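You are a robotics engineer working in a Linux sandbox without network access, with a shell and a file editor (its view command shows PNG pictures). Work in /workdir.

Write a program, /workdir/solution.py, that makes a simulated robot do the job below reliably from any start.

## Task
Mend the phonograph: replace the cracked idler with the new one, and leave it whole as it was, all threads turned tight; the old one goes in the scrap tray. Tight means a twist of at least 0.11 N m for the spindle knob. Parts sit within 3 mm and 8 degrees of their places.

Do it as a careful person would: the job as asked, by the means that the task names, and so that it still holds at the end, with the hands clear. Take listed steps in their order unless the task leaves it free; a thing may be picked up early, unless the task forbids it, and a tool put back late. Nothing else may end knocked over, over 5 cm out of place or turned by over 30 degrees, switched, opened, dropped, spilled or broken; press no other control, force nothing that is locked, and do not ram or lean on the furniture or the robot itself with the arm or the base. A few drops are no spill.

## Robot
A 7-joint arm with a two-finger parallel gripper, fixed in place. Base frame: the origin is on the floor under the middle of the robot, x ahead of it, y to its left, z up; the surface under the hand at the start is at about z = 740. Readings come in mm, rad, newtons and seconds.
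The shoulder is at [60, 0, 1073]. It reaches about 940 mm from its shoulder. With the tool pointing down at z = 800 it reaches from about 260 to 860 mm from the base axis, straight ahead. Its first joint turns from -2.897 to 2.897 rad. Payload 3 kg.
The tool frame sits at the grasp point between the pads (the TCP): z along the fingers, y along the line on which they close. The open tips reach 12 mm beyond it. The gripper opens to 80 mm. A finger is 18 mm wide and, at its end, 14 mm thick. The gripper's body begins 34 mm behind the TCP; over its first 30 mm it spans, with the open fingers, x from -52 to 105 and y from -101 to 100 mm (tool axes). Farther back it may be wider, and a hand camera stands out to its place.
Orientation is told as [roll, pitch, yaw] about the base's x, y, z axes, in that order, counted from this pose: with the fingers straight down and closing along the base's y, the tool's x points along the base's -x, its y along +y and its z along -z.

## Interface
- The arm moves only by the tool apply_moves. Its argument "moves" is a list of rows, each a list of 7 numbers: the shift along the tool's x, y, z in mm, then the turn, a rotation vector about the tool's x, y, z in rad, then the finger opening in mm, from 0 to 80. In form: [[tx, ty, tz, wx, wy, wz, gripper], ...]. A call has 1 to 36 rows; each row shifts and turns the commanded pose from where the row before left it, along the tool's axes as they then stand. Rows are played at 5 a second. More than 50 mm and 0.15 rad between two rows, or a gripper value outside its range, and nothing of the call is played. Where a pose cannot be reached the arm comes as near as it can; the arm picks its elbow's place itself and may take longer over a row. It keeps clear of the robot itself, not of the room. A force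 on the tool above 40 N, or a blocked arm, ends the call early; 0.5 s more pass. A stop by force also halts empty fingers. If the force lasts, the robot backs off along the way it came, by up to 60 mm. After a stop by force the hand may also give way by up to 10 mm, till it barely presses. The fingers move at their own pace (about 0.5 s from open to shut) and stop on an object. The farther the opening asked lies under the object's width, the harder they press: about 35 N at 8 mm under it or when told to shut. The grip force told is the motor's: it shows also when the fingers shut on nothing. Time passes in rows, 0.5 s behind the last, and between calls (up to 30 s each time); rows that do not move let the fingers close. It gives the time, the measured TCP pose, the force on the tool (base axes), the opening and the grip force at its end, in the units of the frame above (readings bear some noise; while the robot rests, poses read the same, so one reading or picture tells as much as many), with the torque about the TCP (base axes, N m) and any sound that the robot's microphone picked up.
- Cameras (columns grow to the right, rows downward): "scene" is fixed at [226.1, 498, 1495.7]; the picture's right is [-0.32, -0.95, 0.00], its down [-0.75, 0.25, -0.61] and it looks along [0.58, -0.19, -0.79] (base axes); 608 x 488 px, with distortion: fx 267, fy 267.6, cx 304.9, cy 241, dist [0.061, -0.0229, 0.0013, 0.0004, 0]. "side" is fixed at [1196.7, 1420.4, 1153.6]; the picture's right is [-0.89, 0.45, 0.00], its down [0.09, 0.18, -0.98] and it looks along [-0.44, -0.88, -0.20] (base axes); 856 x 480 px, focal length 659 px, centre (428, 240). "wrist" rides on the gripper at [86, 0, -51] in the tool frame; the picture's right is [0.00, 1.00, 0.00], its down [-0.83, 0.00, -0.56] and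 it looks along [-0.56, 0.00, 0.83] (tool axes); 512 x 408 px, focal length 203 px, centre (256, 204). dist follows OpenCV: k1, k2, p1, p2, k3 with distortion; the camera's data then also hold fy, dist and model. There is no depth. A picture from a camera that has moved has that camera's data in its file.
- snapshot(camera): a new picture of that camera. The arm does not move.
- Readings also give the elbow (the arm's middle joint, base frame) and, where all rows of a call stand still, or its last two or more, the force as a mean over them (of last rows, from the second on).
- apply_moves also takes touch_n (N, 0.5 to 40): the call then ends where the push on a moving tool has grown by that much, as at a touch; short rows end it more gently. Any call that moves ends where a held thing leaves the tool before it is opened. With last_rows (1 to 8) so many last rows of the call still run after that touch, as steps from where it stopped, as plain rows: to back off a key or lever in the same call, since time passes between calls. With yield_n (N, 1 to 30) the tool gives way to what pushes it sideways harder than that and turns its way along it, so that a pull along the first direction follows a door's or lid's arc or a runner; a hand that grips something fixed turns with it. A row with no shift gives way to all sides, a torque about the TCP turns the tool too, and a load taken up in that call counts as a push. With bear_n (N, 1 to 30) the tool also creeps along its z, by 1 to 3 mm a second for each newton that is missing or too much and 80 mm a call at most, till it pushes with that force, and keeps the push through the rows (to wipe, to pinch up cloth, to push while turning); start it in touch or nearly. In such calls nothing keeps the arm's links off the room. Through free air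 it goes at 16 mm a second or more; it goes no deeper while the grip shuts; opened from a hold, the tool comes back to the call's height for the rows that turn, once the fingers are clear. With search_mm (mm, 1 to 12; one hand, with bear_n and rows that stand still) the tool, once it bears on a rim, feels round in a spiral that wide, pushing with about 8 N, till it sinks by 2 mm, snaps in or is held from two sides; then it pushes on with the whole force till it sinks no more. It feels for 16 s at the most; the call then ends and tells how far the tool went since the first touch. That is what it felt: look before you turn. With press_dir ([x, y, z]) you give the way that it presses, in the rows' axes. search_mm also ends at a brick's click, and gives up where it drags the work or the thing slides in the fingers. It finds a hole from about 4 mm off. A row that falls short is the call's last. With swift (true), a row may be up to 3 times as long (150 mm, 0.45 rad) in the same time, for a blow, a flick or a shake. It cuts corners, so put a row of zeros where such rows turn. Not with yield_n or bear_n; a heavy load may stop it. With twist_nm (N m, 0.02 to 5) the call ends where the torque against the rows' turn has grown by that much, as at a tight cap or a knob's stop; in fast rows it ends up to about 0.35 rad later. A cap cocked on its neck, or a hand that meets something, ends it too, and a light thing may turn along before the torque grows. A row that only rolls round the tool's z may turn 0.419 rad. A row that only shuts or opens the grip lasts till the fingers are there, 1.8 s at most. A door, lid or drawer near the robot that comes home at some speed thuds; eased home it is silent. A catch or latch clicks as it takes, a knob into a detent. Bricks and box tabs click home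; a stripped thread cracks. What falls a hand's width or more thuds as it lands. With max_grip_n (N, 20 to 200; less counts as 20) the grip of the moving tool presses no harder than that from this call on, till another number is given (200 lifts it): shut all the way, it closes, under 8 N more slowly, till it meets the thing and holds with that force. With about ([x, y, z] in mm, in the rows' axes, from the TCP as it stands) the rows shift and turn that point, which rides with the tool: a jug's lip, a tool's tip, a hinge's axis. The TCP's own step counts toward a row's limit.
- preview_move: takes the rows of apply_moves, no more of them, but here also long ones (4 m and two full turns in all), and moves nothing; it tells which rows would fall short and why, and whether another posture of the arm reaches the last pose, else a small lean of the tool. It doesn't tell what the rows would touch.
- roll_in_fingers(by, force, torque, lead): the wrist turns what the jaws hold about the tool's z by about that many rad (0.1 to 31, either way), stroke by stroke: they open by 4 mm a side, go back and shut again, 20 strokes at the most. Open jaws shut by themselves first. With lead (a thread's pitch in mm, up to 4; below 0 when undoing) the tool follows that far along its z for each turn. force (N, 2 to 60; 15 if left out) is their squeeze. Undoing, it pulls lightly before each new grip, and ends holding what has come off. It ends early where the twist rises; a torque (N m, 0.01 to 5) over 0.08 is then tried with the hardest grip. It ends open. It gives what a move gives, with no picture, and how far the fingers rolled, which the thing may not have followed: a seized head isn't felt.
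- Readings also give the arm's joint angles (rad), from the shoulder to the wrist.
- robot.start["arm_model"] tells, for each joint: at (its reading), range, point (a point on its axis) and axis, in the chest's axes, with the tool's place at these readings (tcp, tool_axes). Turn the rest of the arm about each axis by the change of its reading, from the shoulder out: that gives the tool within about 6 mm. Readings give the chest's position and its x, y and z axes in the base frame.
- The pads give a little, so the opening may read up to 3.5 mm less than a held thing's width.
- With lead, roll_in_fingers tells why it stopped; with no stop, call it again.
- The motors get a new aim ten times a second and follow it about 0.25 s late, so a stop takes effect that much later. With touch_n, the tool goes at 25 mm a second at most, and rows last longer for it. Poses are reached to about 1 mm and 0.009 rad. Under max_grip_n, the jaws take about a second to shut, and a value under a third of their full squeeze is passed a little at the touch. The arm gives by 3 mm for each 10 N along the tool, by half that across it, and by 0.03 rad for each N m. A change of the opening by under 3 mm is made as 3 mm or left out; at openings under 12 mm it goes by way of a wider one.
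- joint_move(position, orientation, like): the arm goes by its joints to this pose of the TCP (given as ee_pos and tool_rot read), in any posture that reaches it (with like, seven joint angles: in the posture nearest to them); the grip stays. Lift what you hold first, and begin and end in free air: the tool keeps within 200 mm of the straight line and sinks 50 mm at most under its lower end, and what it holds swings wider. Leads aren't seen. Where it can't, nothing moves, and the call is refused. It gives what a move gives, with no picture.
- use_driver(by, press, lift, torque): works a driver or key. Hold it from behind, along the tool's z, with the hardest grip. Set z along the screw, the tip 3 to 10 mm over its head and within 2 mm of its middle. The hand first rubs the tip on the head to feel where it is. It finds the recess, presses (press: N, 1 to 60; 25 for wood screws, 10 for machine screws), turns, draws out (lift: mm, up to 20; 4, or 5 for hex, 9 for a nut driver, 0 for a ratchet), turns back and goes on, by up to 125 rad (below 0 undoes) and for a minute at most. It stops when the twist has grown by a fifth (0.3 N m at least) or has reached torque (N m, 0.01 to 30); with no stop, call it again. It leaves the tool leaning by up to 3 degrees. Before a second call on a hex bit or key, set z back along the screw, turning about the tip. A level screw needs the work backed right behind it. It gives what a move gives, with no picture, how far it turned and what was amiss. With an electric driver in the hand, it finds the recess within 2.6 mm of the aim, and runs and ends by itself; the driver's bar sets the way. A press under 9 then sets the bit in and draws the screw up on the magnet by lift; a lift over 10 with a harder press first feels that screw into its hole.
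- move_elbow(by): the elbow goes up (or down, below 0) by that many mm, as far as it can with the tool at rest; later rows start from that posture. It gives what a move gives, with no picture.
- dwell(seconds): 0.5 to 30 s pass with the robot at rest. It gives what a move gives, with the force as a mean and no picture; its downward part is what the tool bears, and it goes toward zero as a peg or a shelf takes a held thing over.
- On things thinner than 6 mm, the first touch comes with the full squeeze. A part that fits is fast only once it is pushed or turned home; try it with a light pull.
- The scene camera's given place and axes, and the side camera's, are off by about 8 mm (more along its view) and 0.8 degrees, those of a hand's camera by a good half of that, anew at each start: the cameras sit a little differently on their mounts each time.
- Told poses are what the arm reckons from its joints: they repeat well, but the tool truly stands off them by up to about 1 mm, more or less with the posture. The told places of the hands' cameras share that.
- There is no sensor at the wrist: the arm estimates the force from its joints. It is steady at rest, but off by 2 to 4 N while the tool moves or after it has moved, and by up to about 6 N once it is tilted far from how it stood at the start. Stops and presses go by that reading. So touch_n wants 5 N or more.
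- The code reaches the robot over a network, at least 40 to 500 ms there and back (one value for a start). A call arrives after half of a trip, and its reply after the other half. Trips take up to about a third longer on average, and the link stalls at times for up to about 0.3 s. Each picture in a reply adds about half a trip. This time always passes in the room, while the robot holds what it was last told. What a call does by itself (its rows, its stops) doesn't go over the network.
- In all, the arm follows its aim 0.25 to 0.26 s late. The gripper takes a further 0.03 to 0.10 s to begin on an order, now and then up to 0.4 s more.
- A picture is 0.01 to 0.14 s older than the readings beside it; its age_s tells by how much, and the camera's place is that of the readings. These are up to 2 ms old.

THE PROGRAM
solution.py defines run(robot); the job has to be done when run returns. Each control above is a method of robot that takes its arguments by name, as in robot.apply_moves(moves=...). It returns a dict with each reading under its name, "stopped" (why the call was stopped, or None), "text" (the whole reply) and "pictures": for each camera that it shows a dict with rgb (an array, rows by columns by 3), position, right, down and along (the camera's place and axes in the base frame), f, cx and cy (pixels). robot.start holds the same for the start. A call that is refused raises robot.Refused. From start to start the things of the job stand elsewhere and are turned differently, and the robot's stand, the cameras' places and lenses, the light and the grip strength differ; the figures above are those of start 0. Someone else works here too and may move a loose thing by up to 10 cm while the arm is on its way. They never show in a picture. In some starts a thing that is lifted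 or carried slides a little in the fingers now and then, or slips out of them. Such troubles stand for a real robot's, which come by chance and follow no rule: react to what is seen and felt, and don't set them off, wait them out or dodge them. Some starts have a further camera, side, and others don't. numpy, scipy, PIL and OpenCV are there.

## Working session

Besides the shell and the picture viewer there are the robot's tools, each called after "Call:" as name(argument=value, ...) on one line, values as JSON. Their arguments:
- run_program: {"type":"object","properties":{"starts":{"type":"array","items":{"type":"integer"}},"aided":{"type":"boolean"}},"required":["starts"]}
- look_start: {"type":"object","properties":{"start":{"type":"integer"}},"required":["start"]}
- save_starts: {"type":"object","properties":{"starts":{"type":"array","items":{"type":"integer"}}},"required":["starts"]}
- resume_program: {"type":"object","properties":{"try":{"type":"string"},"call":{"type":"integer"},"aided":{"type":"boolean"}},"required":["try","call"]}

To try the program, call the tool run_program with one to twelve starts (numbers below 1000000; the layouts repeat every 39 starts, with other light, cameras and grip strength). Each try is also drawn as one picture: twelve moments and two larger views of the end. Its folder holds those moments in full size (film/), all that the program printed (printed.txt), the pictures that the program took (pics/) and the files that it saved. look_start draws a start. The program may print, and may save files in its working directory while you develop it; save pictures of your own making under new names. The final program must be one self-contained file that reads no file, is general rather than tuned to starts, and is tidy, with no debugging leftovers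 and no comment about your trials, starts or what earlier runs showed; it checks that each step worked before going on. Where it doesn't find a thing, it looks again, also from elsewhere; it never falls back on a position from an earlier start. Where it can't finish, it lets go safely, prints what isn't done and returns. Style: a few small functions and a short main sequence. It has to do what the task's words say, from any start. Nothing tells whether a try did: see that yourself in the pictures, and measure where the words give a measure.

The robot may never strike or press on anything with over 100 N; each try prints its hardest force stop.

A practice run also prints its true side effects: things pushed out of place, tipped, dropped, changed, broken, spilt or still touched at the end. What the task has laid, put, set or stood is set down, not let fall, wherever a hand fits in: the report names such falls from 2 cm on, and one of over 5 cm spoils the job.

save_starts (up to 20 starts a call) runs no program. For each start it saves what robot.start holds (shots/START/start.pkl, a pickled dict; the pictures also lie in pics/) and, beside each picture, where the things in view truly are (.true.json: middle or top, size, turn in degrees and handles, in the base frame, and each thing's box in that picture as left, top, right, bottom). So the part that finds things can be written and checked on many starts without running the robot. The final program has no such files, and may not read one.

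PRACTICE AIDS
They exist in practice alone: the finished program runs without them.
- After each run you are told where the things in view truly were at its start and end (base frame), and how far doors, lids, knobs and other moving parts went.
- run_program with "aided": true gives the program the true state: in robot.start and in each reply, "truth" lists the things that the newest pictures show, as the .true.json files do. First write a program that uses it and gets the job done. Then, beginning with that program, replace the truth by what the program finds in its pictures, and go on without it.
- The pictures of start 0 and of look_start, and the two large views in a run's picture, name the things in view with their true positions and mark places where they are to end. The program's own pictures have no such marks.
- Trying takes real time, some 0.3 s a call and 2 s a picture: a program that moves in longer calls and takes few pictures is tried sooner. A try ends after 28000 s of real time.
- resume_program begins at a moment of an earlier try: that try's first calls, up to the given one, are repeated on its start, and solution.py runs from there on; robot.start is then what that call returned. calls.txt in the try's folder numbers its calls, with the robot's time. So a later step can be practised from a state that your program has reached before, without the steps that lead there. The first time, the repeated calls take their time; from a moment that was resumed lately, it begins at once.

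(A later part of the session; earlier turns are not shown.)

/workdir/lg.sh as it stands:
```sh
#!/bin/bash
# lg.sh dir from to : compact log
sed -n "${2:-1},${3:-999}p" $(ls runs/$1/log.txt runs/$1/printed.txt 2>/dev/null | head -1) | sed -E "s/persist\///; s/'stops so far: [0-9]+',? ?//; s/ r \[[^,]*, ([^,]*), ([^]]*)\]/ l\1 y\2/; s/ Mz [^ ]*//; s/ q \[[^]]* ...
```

Call:
run_program(starts=[82,83,84,85,86,87,88,89,90,91], aided=true)

```text
start 82: the program ran to its end; ended at 456 s after 286 calls; force stops 1, the hardest at 93 N; side effects: none; picture: runs/028_start82/film.png
truly, at the start (base frame, mm): phonograph case middle [704.0, 187.0, 797.0], turned 83.0 degrees; new idler middle [717.0, 385.0, 753.0], turned 90.0 degrees; phonograph platter middle [694.0, 148.0, 814.0], turned 83.0 degrees; spindle knob middle [694.0, 148.0, 844.0], turned 83.0 degrees; scrap tray top [647.0, 505.0, 753.0], turned 90.0 degrees; phonograph leaflet middle [422.0, 175.0, 873.0], turned 90.0 degrees
truly, at the end (base frame, mm): phonograph case middle [703.0, 187.0, 797.0], turned 83.0 degrees; new idler middle [740.0, 184.0, 797.0], turned 122.0 degrees; phonograph platter middle [692.0, 148.0, 814.0], turned 83.0 degrees; spindle knob middle [693.0, 148.0, 844.0], turned -36.0 degrees; cracked idler middle [645.0, 506.0, 757.0], turned -139.0 degrees; scrap tray top [647.0, 505.0, 753.0], turned 90.0 degrees; project board middle [687.0, 175.0, 744.0], turned 90.0 degrees; phonograph leaflet middle [422.0, 175.0, 873.0], turned 90.0 degrees; scrap tray middle [647.0, 505.0, 761.0], turned 90.0 degrees
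DROP cracked idler [648.7, 509.2, 872.3] {'centre': [655.0, 402.0, 753.0], 'yaw': -119.0, 'tilt': 180, 'foot_top_z': [749.0, 758.0]}
the cracked idler slipped out of the fingers; trying again
DROP cracked idler [645.3, 507.5, 801.8] {'centre': [647.0, 507.0, 757.0], 'yaw': -65.0, 'tilt': 180, 'foot_top_z': [753.0, 762.0]}
the cracked idler slipped out of the fingers; trying again
the arm was stopped (stopped in row 1: the force on the tool passed its limit at 93 N (the readings are from after the stop); the commanded pose is now the measured one); trying again
The phonograph is mended.

start 83: the program ran to its end; ended at 409 s after 229 calls; force stops 0; side effects: none; picture: runs/028_start83/film.png
truly, at the start (base frame, mm): phonograph case middle [621.0, 240.0, 797.0], turned 85.0 degrees; new idler middle [667.0, 435.0, 753.0], turned 90.0 degrees; phonograph platter middle [613.0, 200.0, 814.0], turned 85.0 degrees; spindle knob middle [613.0, 200.0, 844.0], turned 85.0 degrees; scrap tray top [597.0, 555.0, 753.0], turned 90.0 degrees; phonograph leaflet middle [372.0, 225.0, 873.0], turned 90.0 degrees; project board middle [637.0, 225.0, 744.0], turned 90.0 degrees
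truly, at the end (base frame, mm): phonograph case middle [621.0, 240.0, 797.0], turned 84.0 degrees; new idler middle [658.0, 239.0, 797.0], turned 177.0 degrees; phonograph platter middle [612.0, 202.0, 814.0], turned 85.0 degrees; spindle knob middle [612.0, 201.0, 844.0], turned -26.0 degrees; cracked idler middle [597.0, 555.0, 757.0], turned -138.0 degrees; scrap tray top [597.0, 556.0, 753.0], turned 90.0 degrees; project board middle [637.0, 226.0, 744.0], turned 90.0 degrees; phonograph leaflet middle [372.0, 225.0, 873.0], turned 90.0 degrees; scrap tray middle [597.0, 556.0, 761.0], turned 90.0 degrees
The phonograph is mended.

start 84: the program ran to its end; ended at 421 s after 232 calls; force stops 1, the hardest at 40 N; side effects: none; picture: runs/028_start84/film.png
truly, at the start (base frame, mm): phonograph case middle [610.0, 197.0, 797.0], turned 88.0 degrees; new idler middle [667.0, 385.0, 753.0], turned 90.0 degrees; phonograph platter middle [603.0, 157.0, 814.0], turned 88.0 degrees; spindle knob middle [603.0, 157.0, 844.0], turned 88.0 degrees; scrap tray top [597.0, 505.0, 753.0], turned 90.0 degrees; phonograph leaflet middle [372.0, 175.0, 873.0], turned 90.0 degrees
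truly, at the end (base frame, mm): phonograph case middle [609.0, 196.0, 797.0], turned 88.0 degrees; new idler middle [646.0, 196.0, 797.0], turned -178.0 degrees; phonograph platter middle [602.0, 156.0, 814.0], turned 88.0 degrees; spindle knob middle [602.0, 157.0, 844.0], turned -27.0 degrees; cracked idler middle [597.0, 504.0, 757.0], turned 41.0 degrees; scrap tray top [597.0, 505.0, 753.0], turned 90.0 degrees; project board middle [637.0, 175.0, 744.0], turned 90.0 degrees; phonograph leaflet middle [372.0, 175.0, 873.0], turned 90.0 degrees; scrap tray middle [597.0, 505.0, 761.0], turned 90.0 degrees
The phonograph is mended.

start 85: the program ran to its end; ended at 392 s after 208 calls; force stops 0; side effects: none; picture: runs/028_start85/film.png
truly, at the start (base frame, mm): phonograph case middle [626.0, 230.0, 797.0], turned 96.0 degrees; new idler middle [667.0, 435.0, 753.0], turned 90.0 degrees; phonograph platter middle [625.0, 190.0, 814.0], turned 96.0 degrees; spindle knob middle [625.0, 190.0, 844.0], turned 96.0 degrees; scrap tray top [597.0, 555.0, 753.0], turned 90.0 degrees; phonograph leaflet middle [372.0, 225.0, 873.0], turned 90.0 degrees
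truly, at the end (base frame, mm): phonograph case middle [626.0, 230.0, 797.0], turned 95.0 degrees; new idler middle [667.0, 435.0, 753.0], turned 90.0 degrees; phonograph platter middle [641.0, 116.0, 818.0], turned 95.0 degrees; idler cap middle [663.0, 236.0, 808.0], turned 95.0 degrees; spindle knob middle [624.0, 22.0, 757.0], turned 149.0 degrees; cracked idler middle [663.0, 236.0, 797.0], turned 95.0 degrees; scrap tray top [597.0, 555.0, 753.0], turned 90.0 degrees; scrap tray middle [597.0, 555.0, 761.0], turned 90.0 degrees; project board middle [637.0, 225.0, 744.0], turned 90.0 degrees; phonograph leaflet middle [372.0, 225.0, 873.0], turned 90.0 degrees
DROP spindle knob [625.0, 169.7, 885.0] {'centre': [616.0, 157.0, 832.0], 'yaw': 166.0, 'tilt': 0, 'foot_top_z': [824.0, 840.0]}
the spindle knob slipped out of the fingers; trying again
DROP platter [625.1, 190.4, 865.8] {'centre': [625.0, 190.0, 814.0], 'yaw': 95.0, 'tilt': 0, 'foot_top_z': [793.0, 836.0]}
the platter slipped out of the fingers; trying again
DROP platter [652.0, 76.5, 903.5] {'centre': [641.0, 116.0, 818.0], 'yaw': 95.0, 'tilt': 17, 'foot_top_z': [772.0, 865.0]}
the platter slipped out of the fingers; trying again
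the platter is not to be seen; trying again
the platter is not to be seen; trying again
the platter is not to be seen; giving up
Not done: lift off the platter; pull off the cap; put the cracked idler in the scrap tray; fit the new idler; press the cap home; put the platter back; screw the knob on tight.

start 86: the program ran to its end; ended at 536 s after 268 calls; force stops 0; side effects: none; picture: runs/028_start86/film.png
truly, at the start (base frame, mm): phonograph case middle [635.0, 285.0, 797.0], turned 99.0 degrees; new idler middle [667.0, 485.0, 753.0], turned 90.0 degrees; phonograph platter middle [636.0, 245.0, 814.0], turned 99.0 degrees; spindle knob middle [636.0, 245.0, 844.0], turned 99.0 degrees; scrap tray top [597.0, 605.0, 753.0], turned 90.0 degrees; phonograph leaflet middle [372.0, 275.0, 873.0], turned 90.0 degrees; project board middle [637.0, 275.0, 744.0], turned 90.0 degrees
truly, at the end (base frame, mm): phonograph case middle [634.0, 284.0, 797.0], turned 99.0 degrees; new idler middle [670.0, 292.0, 797.0], turned -172.0 degrees; phonograph platter middle [609.0, 83.0, 793.0], turned 97.0 degrees; idler cap middle [670.0, 292.0, 808.0], turned 97.0 degrees; spindle knob middle [666.0, 80.0, 757.0], turned 14.0 degrees; cracked idler middle [597.0, 606.0, 757.0], turned -72.0 degrees; scrap tray top [597.0, 605.0, 753.0], turned 90.0 degrees; scrap tray middle [597.0, 605.0, 761.0], turned 90.0 degrees; project board middle [637.0, 275.0, 744.0], turned 90.0 degrees; phonograph leaflet middle [372.0, 275.0, 873.0], turned 90.0 degrees
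DROP platter [599.7, 29.1, 904.1] {'centre': [593.0, -16.0, 770.0], 'yaw': 97.0, 'tilt': 0, 'foot_top_z': [749.0, 792.0]}
the platter slipped out of the fingers; trying again
DROP platter [615.1, 126.5, 903.3] {'centre': [609.0, 83.0, 793.0], 'yaw': 97.0, 'tilt': 16, 'foot_top_z': [747.0, 839.0]}
the platter slipped out of the fingers; trying again
the platter is not to be seen; trying again
the platter is not to be seen; trying again
the platter is not to be seen; giving up
Not done: put the platter back; screw the knob on tight.

start 87: the program ran to its end; ended at 545 s after 269 calls; force stops 0; side effects: none; picture: runs/028_start87/film.png
truly, at the start (base frame, mm): phonograph case middle [622.0, 291.0, 797.0], turned 84.0 degrees; new idler middle [667.0, 485.0, 753.0], turned 90.0 degrees; phonograph platter middle [613.0, 252.0, 814.0], turned 84.0 degrees; spindle knob middle [613.0, 252.0, 844.0], turned 84.0 degrees; scrap tray top [597.0, 605.0, 753.0], turned 90.0 degrees; phonograph leaflet middle [372.0, 275.0, 873.0], turned 90.0 degrees
truly, at the end (base frame, mm): phonograph case middle [622.0, 291.0, 797.0], turned 84.0 degrees; new idler middle [718.0, 443.0, 770.0], turned -4.0 degrees; phonograph platter middle [695.0, 12.0, 770.0], turned 84.0 degrees; idler cap middle [662.0, 206.0, 794.0], turned 71.0 degrees; spindle knob middle [594.0, 86.0, 757.0], turned 118.0 degrees; cracked idler middle [597.0, 606.0, 757.0], turned -69.0 degrees; scrap tray top [597.0, 605.0, 753.0], turned 90.0 degrees; scrap tray middle [597.0, 605.0, 761.0], turned 90.0 degrees; project board middle [637.0, 275.0, 744.0], turned 90.0 degrees; phonograph leaflet middle [372.0, 275.0, 873.0], turned 90.0 degrees
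DROP spindle knob [606.7, 189.4, 882.6] {'centre': [607.0, 199.0, 832.0], 'yaw': 112.0, 'tilt': 0, 'foot_top_z': [824.0, 840.0]}
the spindle knob slipped out of the fingers; trying again
DROP new idler [713.9, 400.4, 896.7] {'centre': [718.0, 443.0, 770.0], 'yaw': -4.0, 'tilt': 56, 'foot_top_z': [748.0, 791.0]}
the new idler slipped out of the fingers; trying again
the new idler is not to be seen; trying again
the new idler is not to be seen; trying again
the new idler is not to be seen; trying again
the new idler is not to be seen; giving up
Not done: fit the new idler; press the cap home; put the platter back; screw the knob on tight.

start 88: the program ran to its end; ended at 625 s after 310 calls; force stops 0; side effects: none; picture: runs/028_start88/film.png
truly, at the start (base frame, mm): phonograph case middle [709.0, 199.0, 797.0], turned 89.0 degrees; new idler middle [767.0, 385.0, 753.0], turned 90.0 degrees; phonograph platter middle [704.0, 159.0, 814.0], turned 89.0 degrees; spindle knob middle [704.0, 159.0, 844.0], turned 89.0 degrees; scrap tray top [697.0, 505.0, 753.0], turned 90.0 degrees; phonograph leaflet middle [472.0, 175.0, 873.0], turned 90.0 degrees
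truly, at the end (base frame, mm): phonograph case middle [709.0, 199.0, 797.0], turned 89.0 degrees; new idler middle [746.0, 200.0, 797.0], turned 155.0 degrees; phonograph platter middle [703.0, 159.0, 814.0], turned 87.0 degrees; spindle knob middle [703.0, 159.0, 844.0], turned 42.0 degrees; cracked idler middle [698.0, 506.0, 757.0], turned 146.0 degrees; scrap tray top [697.0, 505.0, 753.0], turned 90.0 degrees; project board middle [737.0, 175.0, 744.0], turned 90.0 degrees; phonograph leaflet middle [472.0, 175.0, 873.0], turned 90.0 degrees; scrap tray middle [697.0, 505.0, 761.0], turned 90.0 degrees
DROP spindle knob [705.6, 24.3, 879.5] {'centre': [705.0, 34.0, 757.0], 'yaw': 46.0, 'tilt': 0, 'foot_top_z': [749.0, 765.0]}
the spindle knob slipped out of the fingers; trying again
the fingers did not get round the spindle knob; trying again
DROP cracked idler [711.1, 427.7, 890.2] {'centre': [715.0, 411.0, 753.0], 'yaw': -134.0, 'tilt': 0, 'foot_top_z': [749.0, 758.0]}
the cracked idler slipped out of the fingers; trying again
DROP platter [788.9, -97.8, 858.1] {'centre': [787.0, -98.0, 770.0], 'yaw': 89.0, 'tilt': 0, 'foot_top_z': [749.0, 792.0]}
the platter slipped out of the fingers; trying again
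The phonograph is mended.

start 89: the program ran to its end; ended at 321 s after 189 calls; force stops 0; side effects: rp worn was dropped, not set down; picture: runs/028_start89/film.png
truly, at the start (base frame, mm): phonograph case middle [737.0, 75.0, 797.0], turned 90.0 degrees; new idler middle [767.0, 285.0, 753.0], turned 90.0 degrees; phonograph platter middle [732.0, 35.0, 814.0], turned 90.0 degrees; spindle knob middle [732.0, 35.0, 844.0], turned 90.0 degrees; scrap tray top [697.0, 405.0, 753.0], turned 90.0 degrees; phonograph leaflet middle [472.0, 75.0, 873.0], turned 90.0 degrees
truly, at the end (base frame, mm): phonograph case middle [737.0, 75.0, 797.0], turned 90.0 degrees; new idler middle [767.0, 285.0, 753.0], turned 90.0 degrees; phonograph platter middle [759.0, -256.0, 770.0], turned 90.0 degrees; spindle knob middle [731.0, -136.0, 757.0], turned 10.0 degrees; cracked idler middle [712.0, 329.0, 753.0], turned -165.0 degrees; scrap tray top [697.0, 406.0, 753.0], turned 90.0 degrees; scrap tray middle [697.0, 406.0, 761.0], turned 90.0 degrees; project board middle [737.0, 75.0, 744.0], turned 90.0 degrees; phonograph leaflet middle [472.0, 75.0, 873.0], turned 90.0 degrees
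DROP cracked idler [704.5, 355.3, 873.4] {'centre': [710.0, 330.0, 765.0], 'yaw': -164.0, 'tilt': 34, 'foot_top_z': [745.0, 785.0]}
the cracked idler slipped out of the fingers; trying again
the fingers did not get round the cracked idler; trying again
the fingers did not get round the cracked idler; trying again
the fingers did not get round the cracked idler; trying again
the fingers did not get round the cracked idler; giving up
Not done: put the cracked idler in the scrap tray; fit the new idler; press the cap home; put the platter back; screw the knob on tight.

start 90: the program ran to its end; ended at 481 s after 292 calls; force stops 0; side effects: none; picture: runs/028_start90/film.png
truly, at the start (base frame, mm): phonograph case middle [610.0, 174.0, 797.0], turned 88.0 degrees; new idler middle [667.0, 385.0, 753.0], turned 90.0 degrees; phonograph platter middle [603.0, 134.0, 814.0], turned 88.0 degrees; spindle knob middle [603.0, 134.0, 844.0], turned 88.0 degrees; scrap tray top [597.0, 505.0, 753.0], turned 90.0 degrees; phonograph leaflet middle [372.0, 175.0, 873.0], turned 90.0 degrees; project board middle [637.0, 175.0, 744.0], turned 90.0 degrees
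truly, at the end (base frame, mm): phonograph case middle [609.0, 174.0, 797.0], turned 88.0 degrees; new idler middle [646.0, 175.0, 797.0], turned 176.0 degrees; phonograph platter middle [602.0, 135.0, 814.0], turned 86.0 degrees; spindle knob middle [602.0, 135.0, 844.0], turned -32.0 degrees; cracked idler middle [596.0, 504.0, 757.0], turned 72.0 degrees; scrap tray top [597.0, 505.0, 753.0], turned 90.0 degrees; project board middle [637.0, 175.0, 744.0], turned 90.0 degrees; phonograph leaflet middle [372.0, 175.0, 873.0], turned 90.0 degrees; scrap tray middle [597.0, 505.0, 761.0], turned 90.0 degrees
DROP cracked idler [599.2, 481.1, 872.8] {'centre': [605.0, 410.0, 753.0], 'yaw': -107.0, 'tilt': 180, 'foot_top_z': [749.0, 758.0]}
the cracked idler slipped out of the fingers; trying again
DROP cracked idler [595.6, 503.9, 799.9] {'centre': [595.0, 504.0, 757.0], 'yaw': 72.0, 'tilt': 180, 'foot_top_z': [753.0, 762.0]}
the cracked idler slipped out of the fingers; trying again
DROP idler cap [650.9, 132.3, 872.2] {'centre': [652.0, 100.0, 794.0], 'yaw': 85.0, 'tilt': 0, 'foot_top_z': [789.0, 799.0]}
the idler cap slipped out of the fingers; trying again
The phonograph is mended.

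start 91: the program ran to its end; ended at 519 s after 251 calls; force stops 0; side effects: none; picture: runs/028_start91/film.png
truly, at the start (base frame, mm): phonograph case middle [739.0, 131.0, 797.0], turned 89.0 degrees; new idler middle [767.0, 335.0, 753.0], turned 90.0 degrees; phonograph platter middle [733.0, 91.0, 814.0], turned 89.0 degrees; spindle knob middle [733.0, 91.0, 844.0], turned 89.0 degrees; scrap tray top [697.0, 455.0, 753.0], turned 90.0 degrees; phonograph leaflet middle [472.0, 125.0, 873.0], turned 90.0 degrees; project board middle [737.0, 125.0, 744.0], turned 90.0 degrees; red t-shirt middle [514.0, -136.0, 626.0], its own corners (two of the hem, then the upper outer ends) [[582.0, -134.0, 597.0], [523.0, -138.0, 596.0], [481.0, -38.0, 596.0], [568.0, -210.0, 596.0]], the middle of its top edge [413.0, -126.0, 597.0], 20% lying open
truly, at the end (base frame, mm): phonograph case middle [738.0, 130.0, 797.0], turned 89.0 degrees; new idler middle [776.0, 132.0, 797.0], turned 171.0 degrees; phonograph platter middle [733.0, 90.0, 814.0], turned 88.0 degrees; spindle knob middle [733.0, 91.0, 844.0], turned -33.0 degrees; cracked idler middle [697.0, 456.0, 757.0], turned -65.0 degrees; scrap tray top [697.0, 455.0, 753.0], turned 90.0 degrees; project board middle [737.0, 125.0, 744.0], turned 90.0 degrees; phonograph leaflet middle [472.0, 125.0, 873.0], turned 90.0 degrees; scrap tray middle [697.0, 455.0, 761.0], turned 90.0 degrees; red t-shirt middle [514.0, -136.0, 626.0], its own corners (two of the hem, then the upper outer ends) [[582.0, -134.0, 597.0], [523.0, -138.0, 596.0], [481.0, -38.0, 596.0], [568.0, -210.0, 596.0]], the middle of its top edge [413.0, -126.0, 597.0], 20% lying open
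DROP platter [779.5, -194.8, 838.7] {'centre': [780.0, -195.0, 770.0], 'yaw': 89.0, 'tilt': 0, 'foot_top_z': [749.0, 792.0]}
the platter slipped out of the fingers; trying again
The phonograph is mended.
```

```bash
cd /workdir && n=$(grep -n "passed its limit" runs/028_start82/log.txt | head -1 | cut -d: -f1); ./lg.sh 028_start82 $((n-22)) $((n+8)) 200; echo;  n=$(grep -n "slipped" runs/028_start89/log.txt | head -1 | cut -d: -f1); ./lg.sh 028_start89 $n 999 170 | grep -v "let_go\|raise_elbow\|rise/move"; echo;  n=$(grep -n "get round" runs/028_start88/log.txt | head -1 | cut -d: -f1); ./lg.sh 028_start88 $((n-10)) $((n+1)) 170
```

```text
170 travel/pass_over/raise_elbow {'by': 100} t 259.3 p [740.2,185.9,872.5] e [-0.1,-0.7,0.4] l0.0 y0.136 F [-0.9,0.1,0.6] w 42.8 23.6 el 1258 
171 lower/feel/apply_moves t 261.9 p [740.8,186.5,829.0] e l0.0 y0.136 F [-0.6,-0.6,0.1] w 42.8 24.1 el 1238 
172 lower/feel/apply_moves t 263.8 p [740.9,186.5,821.6] e l0.0 y0.136 F [-0.5,-0.7,0.2] w 42.8 24.0 el 1234 ['TOUCH']
173 lower/feel/apply_moves t 266.1 p [740.8,186.3,806.8] e l0.0 y0.136 F [-0.5,-0.9,0.8] w 42.8 24.6 el 1227 ['TOUCH']
174 grip/stay/apply_moves t 267.1 p [740.8,186.4,806.8] e l0.0 y0.136 F [-0.25,-0.66,0.53] w 52.9 0.0 el 1227 
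175 rise/move/apply_moves t 267.8 p [739.9,186.8,841.0] e l0.0 y0.136 F [0.1,-0.3,-0.9] w 52.9 0.1 el 1245 
176 confirm/inspect/look snapshot
177 rise/move/apply_moves t 269.3 p [739.9,186.9,869.0] e l0.0 y0.136 F [1.4,-0.4,-2.8] w 52.9 0.1 el 1257 
178 pass_over/move/apply_moves t 270.4 p [738.9,104.1,870.5] e l-0.002 y0.136 F [0.3,1.6,-0.8] w 23.8 0.0 el 1272 
179 lower/feel/apply_moves t 272.8 p [738.3,104.3,832.5] e l-0.002 y0.136 F [-0.8,-0.4,0.4] w 23.8 0.1 el 1256 
180 approach/inspect/look snapshot
181 lower/feel/apply_moves t 274.7 p [739.6,104.3,813.4] e l-0.002 y0.136 F [-1.0,-1.1,0.1] w 23.8 0.0 el 1245 
182 lower/feel/apply_moves t 276.1 p [739.6,104.2,802.0] e l0.0 y0.136 F [0.7,0.5,-0.4] w 23.8 0.1 el 1239 
183 grip/stay/apply_moves t 277.1 p [739.6,104.2,802.3] e l0.0 y0.127 F [0.68,0.1,-0.3] w 14.0 23.9 el 1238 
184 lift/pull/apply_moves t 278.1 p [739.7,104.4,817.8] e l0.0 y0.127 F [0.9,0.5,-0.6] w 14.0 24.3 el 1247 
185 rise/move/apply_moves t 279.9 p [740.2,104.9,871.9] e l0.0 y0.127 F [-0.1,-0.7,-0.6] w 14.0 24.1 el 1272 
186 pass_over/move/apply_moves t 281.3 p [741.4,185.9,870.0] e l0.005 y0.232 F [-0.1,-0.3,0.4] w 14.0 24.3 el 1255 
187 lower/feel/apply_moves t 283.9 p [741.2,186.9,828.3] e l0.004 y0.232 F [0.4,0.3,-0.7] w 14.0 24.1 el 1236 
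188 lower/feel/apply_moves t 285.7 p [741.6,186.7,820.9] e l0.004 y0.232 F [-1.5,-0.5,0.0] w 14.0 23.6 el 1232 ['TOUCH']
189 lower/feel/apply_moves t 287.0 p [741.1,186.5,816.5] e l0.004 y0.232 F [0.3,-0.2,-0.7] w 14.0 24.1 el 1231 ['TOUCH']
190 press/feel/apply_moves {'touch_n': 18} t 289.7 p [741.2,186.5,816.5] e l0.004 y0.232 F [-1.0,-0.3,0.7] w 14.0 24.0 el 1231 ['TOUCH']
191 press/feel/apply_moves {'touch_n': 27} t 294.0 p [742.2,186.7,814.0] e l-0.003 y0.232 F [-1.7,-0.7,3.7] w 14.0 23.5 el 1229 ['TOUCH']
192 grip/stay/apply_moves t 295.6 p [741.8,186.7,813.8] e l0.004 y0.234 F [0.04,-0.26,2.31] w 24.1 0.1 el 1229 ['stops so far: 1,the hardest at 93 N','the force on the tool passed its limit at 93 N (t
the arm was stopped (the force on the tool passed its limit at 93 N (the readings are from after the stop); the commanded pose is now the measured one); trying again
193 rise/move/apply_moves t 296.8 p [740.7,187.0,919.6] e l0.002 y0.232 F [0.1,-1.5,0.0] w 24.1 0.0 el 1276 ['stops so far: 1,the hardest at 93 N']
194 let_go/move/apply_moves t 297.6 p [741.7,186.6,919.6] e l0.004 y0.234 F [0.7,-1.3,0.3] w 24.1 0.1 el 1275 ['stops so far: 1,the hardest at 93 N']
195 pass_over/move/apply_moves t 298.7 p [693.5,149.8,919.2] e l-0.002 y0.233 F [-1.2,-1.1,-0.6] w 24.1 0.0 el 1315 ['stops so far: 1,the hardest at 93 N']
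196 lookouts/look snapshot
197 pass_over/move/apply_moves t 300.6 p [740.2,186.5,869.4] e l0.0 y0.233 F [0.0,-0.6,-0.3] w 24.1 0.0 el 1257 ['stops so far: 1,the hardest at 93 N']
198 lower/feel/apply_moves t 302.4 p [740.7,186.7,846.3] e l-0.002 y0.233 F [1.3,0.3,0.4] w 24.1 0.0 el 1246 ['stops so far: 1,the hardest at 93 N']
199 approach/inspect/look snapshot

the cracked idler slipped out of the fingers; trying again
116 pass_over/move/apply_moves t 212.8 p [733.3,36.1,918.4] e l0.003 y0.054 F [-1.1,0.3,0.1] w 0.0 26.2 el 1299 
118 lookouts/look snapshot
119 pass_over/move/apply_moves t 216.7 p [705.4,354.1,919.7] e l0.004 y0.5 F [0.5,-1.5,0.3] w 0.0 26.3 el 1246 
120 <genexpr>/lookouts/look snapshot
121 pass_over/move/apply_moves t 221.2 p [714.9,330.9,797.4] e l0.004 y-1.454 F [-1.3,1.0,2.2] w 52.8 0.0 el 1193 
123 lower/feel/apply_moves t 223.4 p [714.4,329.1,793.6] e l0.003 y-1.45 F [-1.4,-0.6,1.3] w 52.8 0.1 el 1193 
124 approach/inspect/look snapshot
126 pass_over/move/apply_moves t 228.8 p [714.0,329.3,920.1] e l-0.005 y0.471 F [-1.1,-1.8,0.4] w 52.8 0.0 el 1252 
128 <genexpr>/lookouts/look snapshot
129 lower/move/apply_moves t 232.2 p [714.9,330.5,797.9] e l-0.005 y0.466 F [0.6,-0.3,1.3] w 52.8 0.1 el 1196 
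130 lower/feel/apply_moves t 234.0 p [715.8,331.8,786.5] e l-0.005 y0.468 F [-0.9,0.5,2.7] w 52.8 0.0 el 1188 ['TOUCH']
131 lower/feel/apply_moves t 235.2 p [715.7,331.6,786.5] e l-0.005 y0.468 F [-0.4,-0.5,2.3] w 52.8 0.1 el 1188 ['TOUCH']
132 lower/feel/apply_moves t 236.6 p [716.2,330.6,786.5] e l-0.005 y0.468 F [-1.4,0.4,1.9] w 52.8 0.0 el 1188 ['TOUCH']
133 lower/feel/apply_moves t 237.7 p [716.3,330.9,786.5] e l-0.005 y0.468 F [-0.9,-2.0,2.0] w 52.8 0.1 el 1188 ['TOUCH']
the fingers did not get round the cracked idler; trying again
136 pass_over/move/apply_moves t 242.0 p [732.6,35.9,920.9] e l0.002 y0.057 F [-0.2,-0.1,0.8] w 52.8 0.0 el 1300 
137 lookouts/look snapshot
138 pass_over/move/apply_moves t 246.1 p [715.4,330.4,870.9] e l-0.007 y-1.451 F [-1.0,-1.0,-0.4] w 52.8 0.0 el 1229 
140 lower/move/apply_moves t 248.3 p [715.1,331.0,797.5] e l-0.002 y-1.447 F [-0.5,0.7,1.5] w 52.8 0.0 el 1193 
141 lower/feel/apply_moves t 249.4 p [715.1,331.0,794.1] e l-0.002 y-1.447 F [-0.9,1.2,0.4] w 52.8 0.0 el 1190 
142 approach/inspect/look snapshot
144 pass_over/move/apply_moves t 255.0 p [715.2,331.2,920.5] e l-0.002 y0.469 F [-0.2,-0.8,1.2] w 52.8 0.0 el 1251 
146 <genexpr>/lookouts/look snapshot
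147 lower/move/apply_moves t 258.4 p [714.9,331.9,798.8] e l-0.002 y0.469 F [-0.2,-0.3,1.3] w 52.8 0.1 el 1195 
148 lower/feel/apply_moves t 260.1 p [715.6,330.9,786.5] e l-0.002 y0.469 F [-2.4,0.5,1.7] w 52.8 0.1 el 1188 ['TOUCH']
149 lower/feel/apply_moves t 261.4 p [715.4,330.9,786.5] e l-0.002 y0.469 F [-1.2,1.8,2.9] w 52.8 0.1 el 1188 ['TOUCH']
150 lower/feel/apply_moves t 262.8 p [715.3,331.1,786.4] e l0.0 y0.47 F [-1.1,-0.2,2.5] w 52.8 0.1 el 1188 ['TOUCH']
151 lower/feel/apply_moves t 264.1 p [715.3,331.2,786.4] e l0.0 y0.47 F [0.0,-0.4,2.7] w 52.8 0.0 el 1188 ['TOUCH']
the fingers did not get round the cracked idler; trying again
154 pass_over/move/apply_moves t 268.4 p [731.6,35.9,919.5] e l0.003 y0.052 F [0.2,1.0,1.2] w 52.8 0.0 el 1301 
155 lookouts/look snapshot
156 pass_over/move/apply_moves t 272.4 p [715.1,331.2,870.6] e l-0.004 y-1.454 F [-0.7,-0.4,1.5] w 52.8 0.1 el 1230 
158 lower/move/apply_moves t 274.6 p [714.9,330.5,797.5] e l-0.002 y-1.45 F [-0.3,0.8,0.2] w 52.8 0.1 el 1193 
159 lower/feel/apply_moves t 275.7 p [715.7,331.2,793.9] e l-0.002 y-1.45 F [-0.8,-0.3,2.1] w 52.8 0.1 el 1190 
160 approach/inspect/look snapshot
162 pass_over/move/apply_moves t 281.3 p [714.7,331.4,920.3] e l-0.007 y0.473 F [-1.3,0.5,2.0] w 52.8 0.0 el 1251 
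164 <genexpr>/lookouts/look snapshot
165 lower/move/apply_moves t 284.6 p [713.7,329.5,798.4] e l-0.002 y0.468 F [-2.1,1.3,0.3] w 52.8 0.1 el 1196 
166 lower/feel/apply_moves t 286.4 p [712.5,329.0,786.6] e l-0.002 y0.468 F [-0.4,-0.4,0.1] w 52.8 0.0 el 1191 ['TOUCH']
167 lower/feel/apply_moves t 287.7 p [712.7,329.3,786.6] e l-0.002 y0.468 F [-1.1,0.2,1.0] w 52.8 0.0 el 1191 ['TOUCH']
168 lower/feel/apply_moves t 289.0 p [713.6,329.2,786.4] e l-0.002 y0.468 F [-0.1,0.0,1.4] w 52.8 0.1 el 1190 ['TOUCH']
169 lower/feel/apply_moves t 290.3 p [714.1,329.7,786.4] e l-0.002 y0.468 F [-1.1,-0.6,3.0] w 52.8 0.0 el 1190 ['TOUCH']
the fingers did not get round the cracked idler; trying again
172 pass_over/move/apply_moves t 294.6 p [732.2,36.2,920.3] e l0.0 y0.058 F [-1.6,1.7,-0.9] w 52.8 0.1 el 1302 
173 lookouts/look snapshot
174 pass_over/move/apply_moves t 299.0 p [713.2,329.3,869.8] e l-0.004 y-1.45 F [-0.7,-0.7,1.6] w 52.8 0.1 el 1233 
176 lower/move/apply_moves t 301.1 p [714.1,329.2,798.5] e l-0.002 y-1.448 F [-1.6,0.9,1.2] w 52.8 0.0 el 1196 
177 lower/feel/apply_moves t 302.2 p [713.0,328.5,793.0] e l-0.002 y-1.448 F [-1.5,0.1,-0.3] w 52.8 0.0 el 1194 
178 approach/inspect/look snapshot
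180 pass_over/move/apply_moves t 307.7 p [713.6,329.1,919.5] e l0.004 y0.471 F [-0.5,1.4,0.4] w 52.8 0.0 el 1252 
182 <genexpr>/lookouts/look snapshot
183 lower/move/apply_moves t 311.1 p [711.5,329.9,797.5] e l0.003 y0.468 F [-2.0,-0.1,0.0] w 52.8 0.0 el 1198 
184 lower/feel/apply_moves t 312.9 p [711.8,330.5,786.6] e l0.003 y0.468 F [-0.7,0.7,2.7] w 52.8 0.1 el 1191 ['TOUCH']
185 lower/feel/apply_moves t 314.1 p [712.1,330.9,786.5] e l0.003 y0.468 F [0.3,0.8,2.1] w 52.8 0.1 el 1190 ['TOUCH']
186 lower/feel/apply_moves t 315.5 p [711.3,330.7,786.5] e l0.003 y0.468 F [-0.7,0.7,2.2] w 52.8 0.1 el 1191 ['TOUCH']
187 lower/feel/apply_moves t 316.8 p [711.3,330.9,786.5] e l0.003 y0.468 F [0.1,1.1,2.7] w 52.8 0.1 el 1191 ['TOUCH']
the fingers did not get round the cracked idler; giving up
Not done: put the cracked idler in the scrap tray; fit the new idler; press the cap home; put the platter back; screw the knob on tight.

82 approach/inspect/look snapshot
83 rise/move/apply_moves t 175.0 p [707.0,30.5,920.8] e l0.398 y-1.356 F [-0.7,-0.9,0.1] w 37.1 0.1 el 1304 
84 pass_over/move/apply_moves t 178.3 p [706.3,35.0,920.9] e l0.0 y0.06 F [-0.9,-1.3,-0.1] w 37.1 0.0 el 1317 
85 travel/pass_over/raise_elbow {'by': 100} t 179.6 p [706.1,35.0,920.6] e [-0.3,-0.0,0.2] l0.0 y0.054 F [-0.8,-1.8,0.3] w 37.1 0.0 el 1317 
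86 <genexpr>/lookouts/look snapshot
87 lower/move/apply_moves t 181.9 p [708.0,29.9,849.3] e l-0.004 y0.054 F [-0.9,-1.3,2.1] w 37.1 0.1 el 1288 
88 lower/feel/apply_moves t 185.5 p [707.3,28.9,802.0] e l-0.002 y0.054 F [-0.9,-2.7,2.5] w 36.8 0.1 el 1264 ['TOUCH']
89 lower/feel/apply_moves t 187.0 p [707.7,29.0,802.0] e l-0.005 y0.054 F [0.4,-4.2,1.7] w 36.8 0.1 el 1265 ['TOUCH']
90 lower/feel/apply_moves t 188.6 p [707.1,29.3,801.9] e l-0.005 y0.054 F [0.1,-5.4,2.3] w 36.4 0.1 el 1265 ['TOUCH']
91 lower/feel/apply_moves t 190.1 p [707.0,29.3,801.7] e l-0.007 y0.054 F [0.0,-5.5,1.7] w 36.4 0.1 el 1265 ['TOUCH']
the fingers did not get round the spindle knob; trying again
92 rise/move/apply_moves t 191.6 p [706.9,31.3,919.6] e l0.0 y0.054 F [0.3,-1.1,1.0] w 37.1 0.0 el 1316 
```

```bash
cd /workdir && ls && cat build.sh && wc -l src/*.py && cat src/a_head.py src/b_arm.py
```

```text
armgeo.py
build.sh
cal0.py
cam.py
collect.py
crop.py
ed.py
fix0.npy
lg.sh
lib0.py
m0.npy
mont.py
mounts.pkl
pics
runs
shots
solution.py
src
src_018
src_027
start0
t.py
t1.py
t10.py
t11.py
t2.py
t3.py
t4.py
t5.py
t6.py
t7.py
t8.py
t9.py
tab.py
tr.py
vm.py
vt.py
#!/bin/bash
# build.sh [dev|inject]
cd /workdir
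cat src/a_head.py src/b_arm.py src/c_parts.py src/d_view.py src/e_bench.py src/f_job.py > solution.py
if [ "$1" = dev ]; then cat src/dbg.py >> solution.py; printf '\n_run=run\ndef run(robot): _run(Logged(robot))\n' >> solution.py; fi
if [ "$1" = inject ]; then cat src/dbg.py src/inject.py >> solution.py; printf '\n_run=run\ndef run(robot): _run(Dropper(robot))\n' >> solution.py; fi
python -c "import ast;ast.parse(open('solution.py').read())"; wc -l solution.py
   95 src/a_head.py
  150 src/b_arm.py
   57 src/c_parts.py
  120 src/d_view.py
   29 src/dbg.py
  166 src/e_bench.py
  353 src/f_job.py
   17 src/inject.py
  987 total
"""Mend the phonograph: swap the cracked idler for the new one and close it up again.

Lengths are in mm, angles in rad, all in the robot's base frame. The place of a
part is the middle of its underside.
"""
from contextlib import suppress
from dataclasses import dataclass, replace

import cv2
import numpy as np
from scipy.ndimage import map_coordinates
from scipy.optimize import least_squares
from scipy.spatial import KDTree
from scipy.spatial.transform import Rotation

UP = np.array([0.0, 0.0, 1.0])
SHOULDER = np.array([60.0, 0.0, 1073.0])
TIPS = 12.0                 # the finger tips stand out this far beyond the TCP
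SPARE = 10.0                # the fingers open this much wider than a part
YAW_SPAN = (-2.0, 3.6)      # yaw that the wrist allows, counted from the arm's bearing
EASY_REACH = 695.0          # shoulder to wrist, with the elbow still well up
LEANS = (0.0, 0.05, 0.1, 0.15, 0.2, 0.3, 0.4, 0.55, 0.7)
TABLE_TOP = 740.0           # roughly; the heights that count are felt
LOOKOUT_HEIGHT = 1090.0
LOOKOUTS = ((620, 150), (680, 0), (560, 350))
TRIES = 5


class Trouble(Exception):
    """A step did not work as it should."""


def attitude(yaw, lean):
    """Tilts about the base's x and y, and the yaw. A lean tips the fingers toward the camera's side."""
    return np.array([-lean * np.sin(yaw), lean * np.cos(yaw), yaw])


def tool_axes(angles):
    """The tool's axes as columns, for an attitude."""
    turn = Rotation.from_rotvec([*angles[:2], 0]) * Rotation.from_euler("z", angles[2])
    return turn.as_matrix() @ np.diag([-1.0, 1.0, -1.0])


def bearing(point):
    return np.arctan2(point[1], point[0] - SHOULDER[0])


def at_height(point, z):
    return np.array([point[0], point[1], z], float)


def apart(a, b):
    """Distance as seen from above."""
    return np.linalg.norm(np.asarray(a)[..., :2] - np.asarray(b)[..., :2], axis=-1)


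def circle(radius, height=0.0, count=48):
    turn = np.linspace(0, 2 * np.pi, count, endpoint=False)
    return np.stack([radius * np.cos(turn), radius * np.sin(turn), np.full(count, height)], 1)


def grid(middle, reach, step):
    """Points in a level square round a middle."""
    ticks = np.arange(-reach, reach + step / 2, step)
    return np.stack([*np.meshgrid(ticks, ticks), np.zeros((len(ticks),) * 2)], -1).reshape(-1, 3) + middle


def line(corners):
    """Points along a line through these corners."""
    return np.concatenate([np.linspace(a, b, int(apart(a, b) / 4) + 2) for a, b in zip(corners, corners[1:])])


@dataclass
class Box:
    """A level rectangle."""
    middle: np.ndarray
    yaw: float
    half: np.ndarray

    @classmethod
    def around(cls, points, z):
        middle, size, degrees = cv2.minAreaRect(points[:, :2].astype(np.float32))
        return cls(at_height(middle, z), np.radians(degrees), np.array(size) / 2)

    def depth(self, points):
        """How far inside the points lie."""
        local = Rotation.from_euler("z", -self.yaw).apply(points - self.middle)
        return (self.half - abs(local[..., :2])).min(-1)

    def outline(self):
        x, y = self.half
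        corners = [(-x, -y, 0), (x, -y, 0), (x, y, 0), (-x, y, 0), (-x, -y, 0)]
        return self.middle + Rotation.from_euler("z", self.yaw).apply(line(corners))


# ---------------------------------------------------------------- the arm

class Arm:
    """Moves to absolute poses, keeping track of the commanded one."""

    def __init__(self, robot):
        self.robot = robot
        self.reply = robot.start
        self.opening = min(80.0, self.width)
        self.held = None
        self.aim, self.angles = self.position, self.measured_angles()

    @property
    def position(self):
        return np.array(self.reply["ee_pos"], float)

    @property
    def width(self):
        return self.reply["grip_width"]

    @property
    def lean(self):
        return np.hypot(*self.angles[:2])

    def measured_angles(self):
        """The attitude, its yaw counted through as the wrist has turned."""
        turn = Rotation.from_euler("xyz", self.reply["tool_rot"])
        yaw = 2 * np.arctan2(*turn.as_quat()[2:])
        wound = bearing(self.position) - self.reply["joint angles"][6]
        yaw += 2 * np.pi * np.round((wound - yaw) / (2 * np.pi))
        return at_height((turn * Rotation.from_euler("z", -yaw)).as_rotvec(), yaw)

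    def follow(self, gain=1.0):
        """Draw the commanded pose, as it is kept here, toward the measured one."""
        shift, turn = self.position - self.aim, self.measured_angles() - self.angles
        self.aim = self.aim + shift * np.where(abs(shift) > 2.0, 1.0, gain)
        self.angles = self.angles + turn * np.where(abs(turn) > 0.02, 1.0, gain)

    def play(self, rows, **options):
        """Play rows. True if a touch or a search, as asked for, ended them."""
        self.reply = self.robot.apply_moves(moves=np.array(rows, float).tolist(), **options)
        stop = self.reply["stopped"] or ""
        if "measured one" in stop:
            self.follow()
        if self.held and ("left the tool" in stop or self.width < self.held.width - 4):
            part, self.held = self.held, None
            raise Trouble(f"the {part.name} slipped out of the fingers")
        if stop and not options:
            self.follow()
            raise Trouble(f"the arm was stopped ({stop})")
        return bool(stop)

    def rows_to(self, goal, angles, step):
        shift, turn = goal - self.aim, angles - self.angles
        count = int(max(1, np.ceil(np.linalg.norm(shift) / step), np.ceil(np.linalg.norm(turn) / 0.13)))
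        axes = [tool_axes(self.angles + turn * i / count) for i in range(count + 1)]
        self.aim, self.angles = goal, angles
        return [[*(a.T @ shift / count), *Rotation.from_matrix(a.T @ b).as_rotvec(), self.opening]
                for a, b in zip(axes, axes[1:])]

    def move(self, goal, yaw=None, lean=0.0, opening=None, step=None):
        """Go straight to a pose through free air. Without a yaw, the attitude stays."""
        self.opening = self.opening if opening is None else opening
        angles = self.angles if yaw is None else attitude(yaw, lean)
        for _ in range(2):
            rows = self.rows_to(np.array(goal, float), angles, step or (25 if self.held else 45))
            for first in range(0, len(rows), 36):
                self.play(rows[first:first + 36])
            self.follow(0.3)
            if np.linalg.norm(self.position - goal) < 2.5:
                return
        raise Trouble("a pose is out of reach")

    def rise(self, z, step=None):
        if self.aim[2] < z - 1:
            self.move(at_height(self.aim, z), step=step)

    def feel(self, z, force=6.0, step=5.0, over=None):
        """Go straight down or up to height z, first lining up over a place. True if a touch came first."""
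        rows = [] if over is None else self.rows_to(at_height(over, self.aim[2]), self.angles, step)
        touched = self.play(rows + self.rows_to(at_height(self.aim, z), self.angles, step), touch_n=force)
        if touched:
            self.aim = at_height(self.aim, self.position[2])
        return touched

    def roll(self, by, rise=0.0, **options):
        """Turn the upright hand about its own axis, anticlockwise from above."""
        count = int(max(1, np.ceil(abs(by) / 0.417)))
        self.aim, self.angles = self.aim + rise * UP, self.angles + by * UP
        return self.play([[0, 0, -rise / count, 0, 0, -by / count, self.opening]] * count, **options)

    def stay(self, rows=1, **options):
        return self.play([[0, 0, 0, 0, 0, 0, self.opening]] * rows, **options)

    def grip(self, opening):
        self.opening = opening
        self.stay()

    def pull(self, by):
        """Draw the hand up. False, and back down, if what it grips holds fast."""
        start, weight = self.aim, self.reply["wrist_force"][2]
        self.play(self.rows_to(start + by * UP, self.angles, 8))
        fast = self.reply["wrist_force"][2] < weight - 11
        if fast:
            self.play(self.rows_to(start, self.angles, 2))
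        return not fast

    def press(self, force):
        """Press straight down with this force. True if something snapped home."""
        self.feel(self.aim[2] - 28, force, step=1)
        return "snap" in self.reply["text"]

    def search(self):
        """Bear down lightly and feel round for a hole."""
        self.stay(3, bear_n=10, search_mm=4, press_dir=(-tool_axes(self.angles)[2]).tolist())
        self.follow()

    def tighten(self, by, torque, pitch):
        """Turn what is between the fingers clockwise. True once the torque is reached."""
        self.reply = self.robot.roll_in_fingers(by=by, torque=torque, lead=pitch, force=30)
        self.opening = self.width
        self.follow()
        return "torque asked" in self.reply["text"]

    def raise_elbow(self):
        self.reply = self.robot.move_elbow(by=100)


def wrist_of(tcp, axes):
    """Where the wrist joint is for a pose of the tool."""
    outward = np.array([np.cos(bearing(tcp)), np.sin(bearing(tcp)), -0.5])
    outward -= (outward @ axes[:, 2]) * axes[:, 2]
    return tcp - 207 * axes[:, 2] - 88 * outward / np.linalg.norm(outward)


def hand_clearance(tcp, axes, opening, obstacles):
    """The gap between the hand and the nearest obstacle; obstacles are points on tops."""
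    inner = opening / 2
    boxes = np.array([[-9, 9, inner, inner + 14, TIPS],         # x from, to, |y| from, to, z of the underside
                      [-9, 9, inner, inner + 20, -3],
                      [-10, 10, inner, inner + 26, -11],
                      [-24, 24, 0, 102, -34],
                      [-52, 0, 0, 19, -46],
                      [0, 105, 0, 20, -47]])[:, :, None]
    x, y, z = ((obstacles - tcp) @ axes).T
    gaps = np.array([np.maximum(boxes[:, 0] - x, x - boxes[:, 1]),
                     np.maximum(boxes[:, 2] - abs(y), abs(y) - boxes[:, 3]), z - boxes[:, 4]])
    return (np.linalg.norm(np.maximum(gaps, 0), axis=0) + np.minimum(gaps.max(0), 0)).min(initial=np.inf)
```

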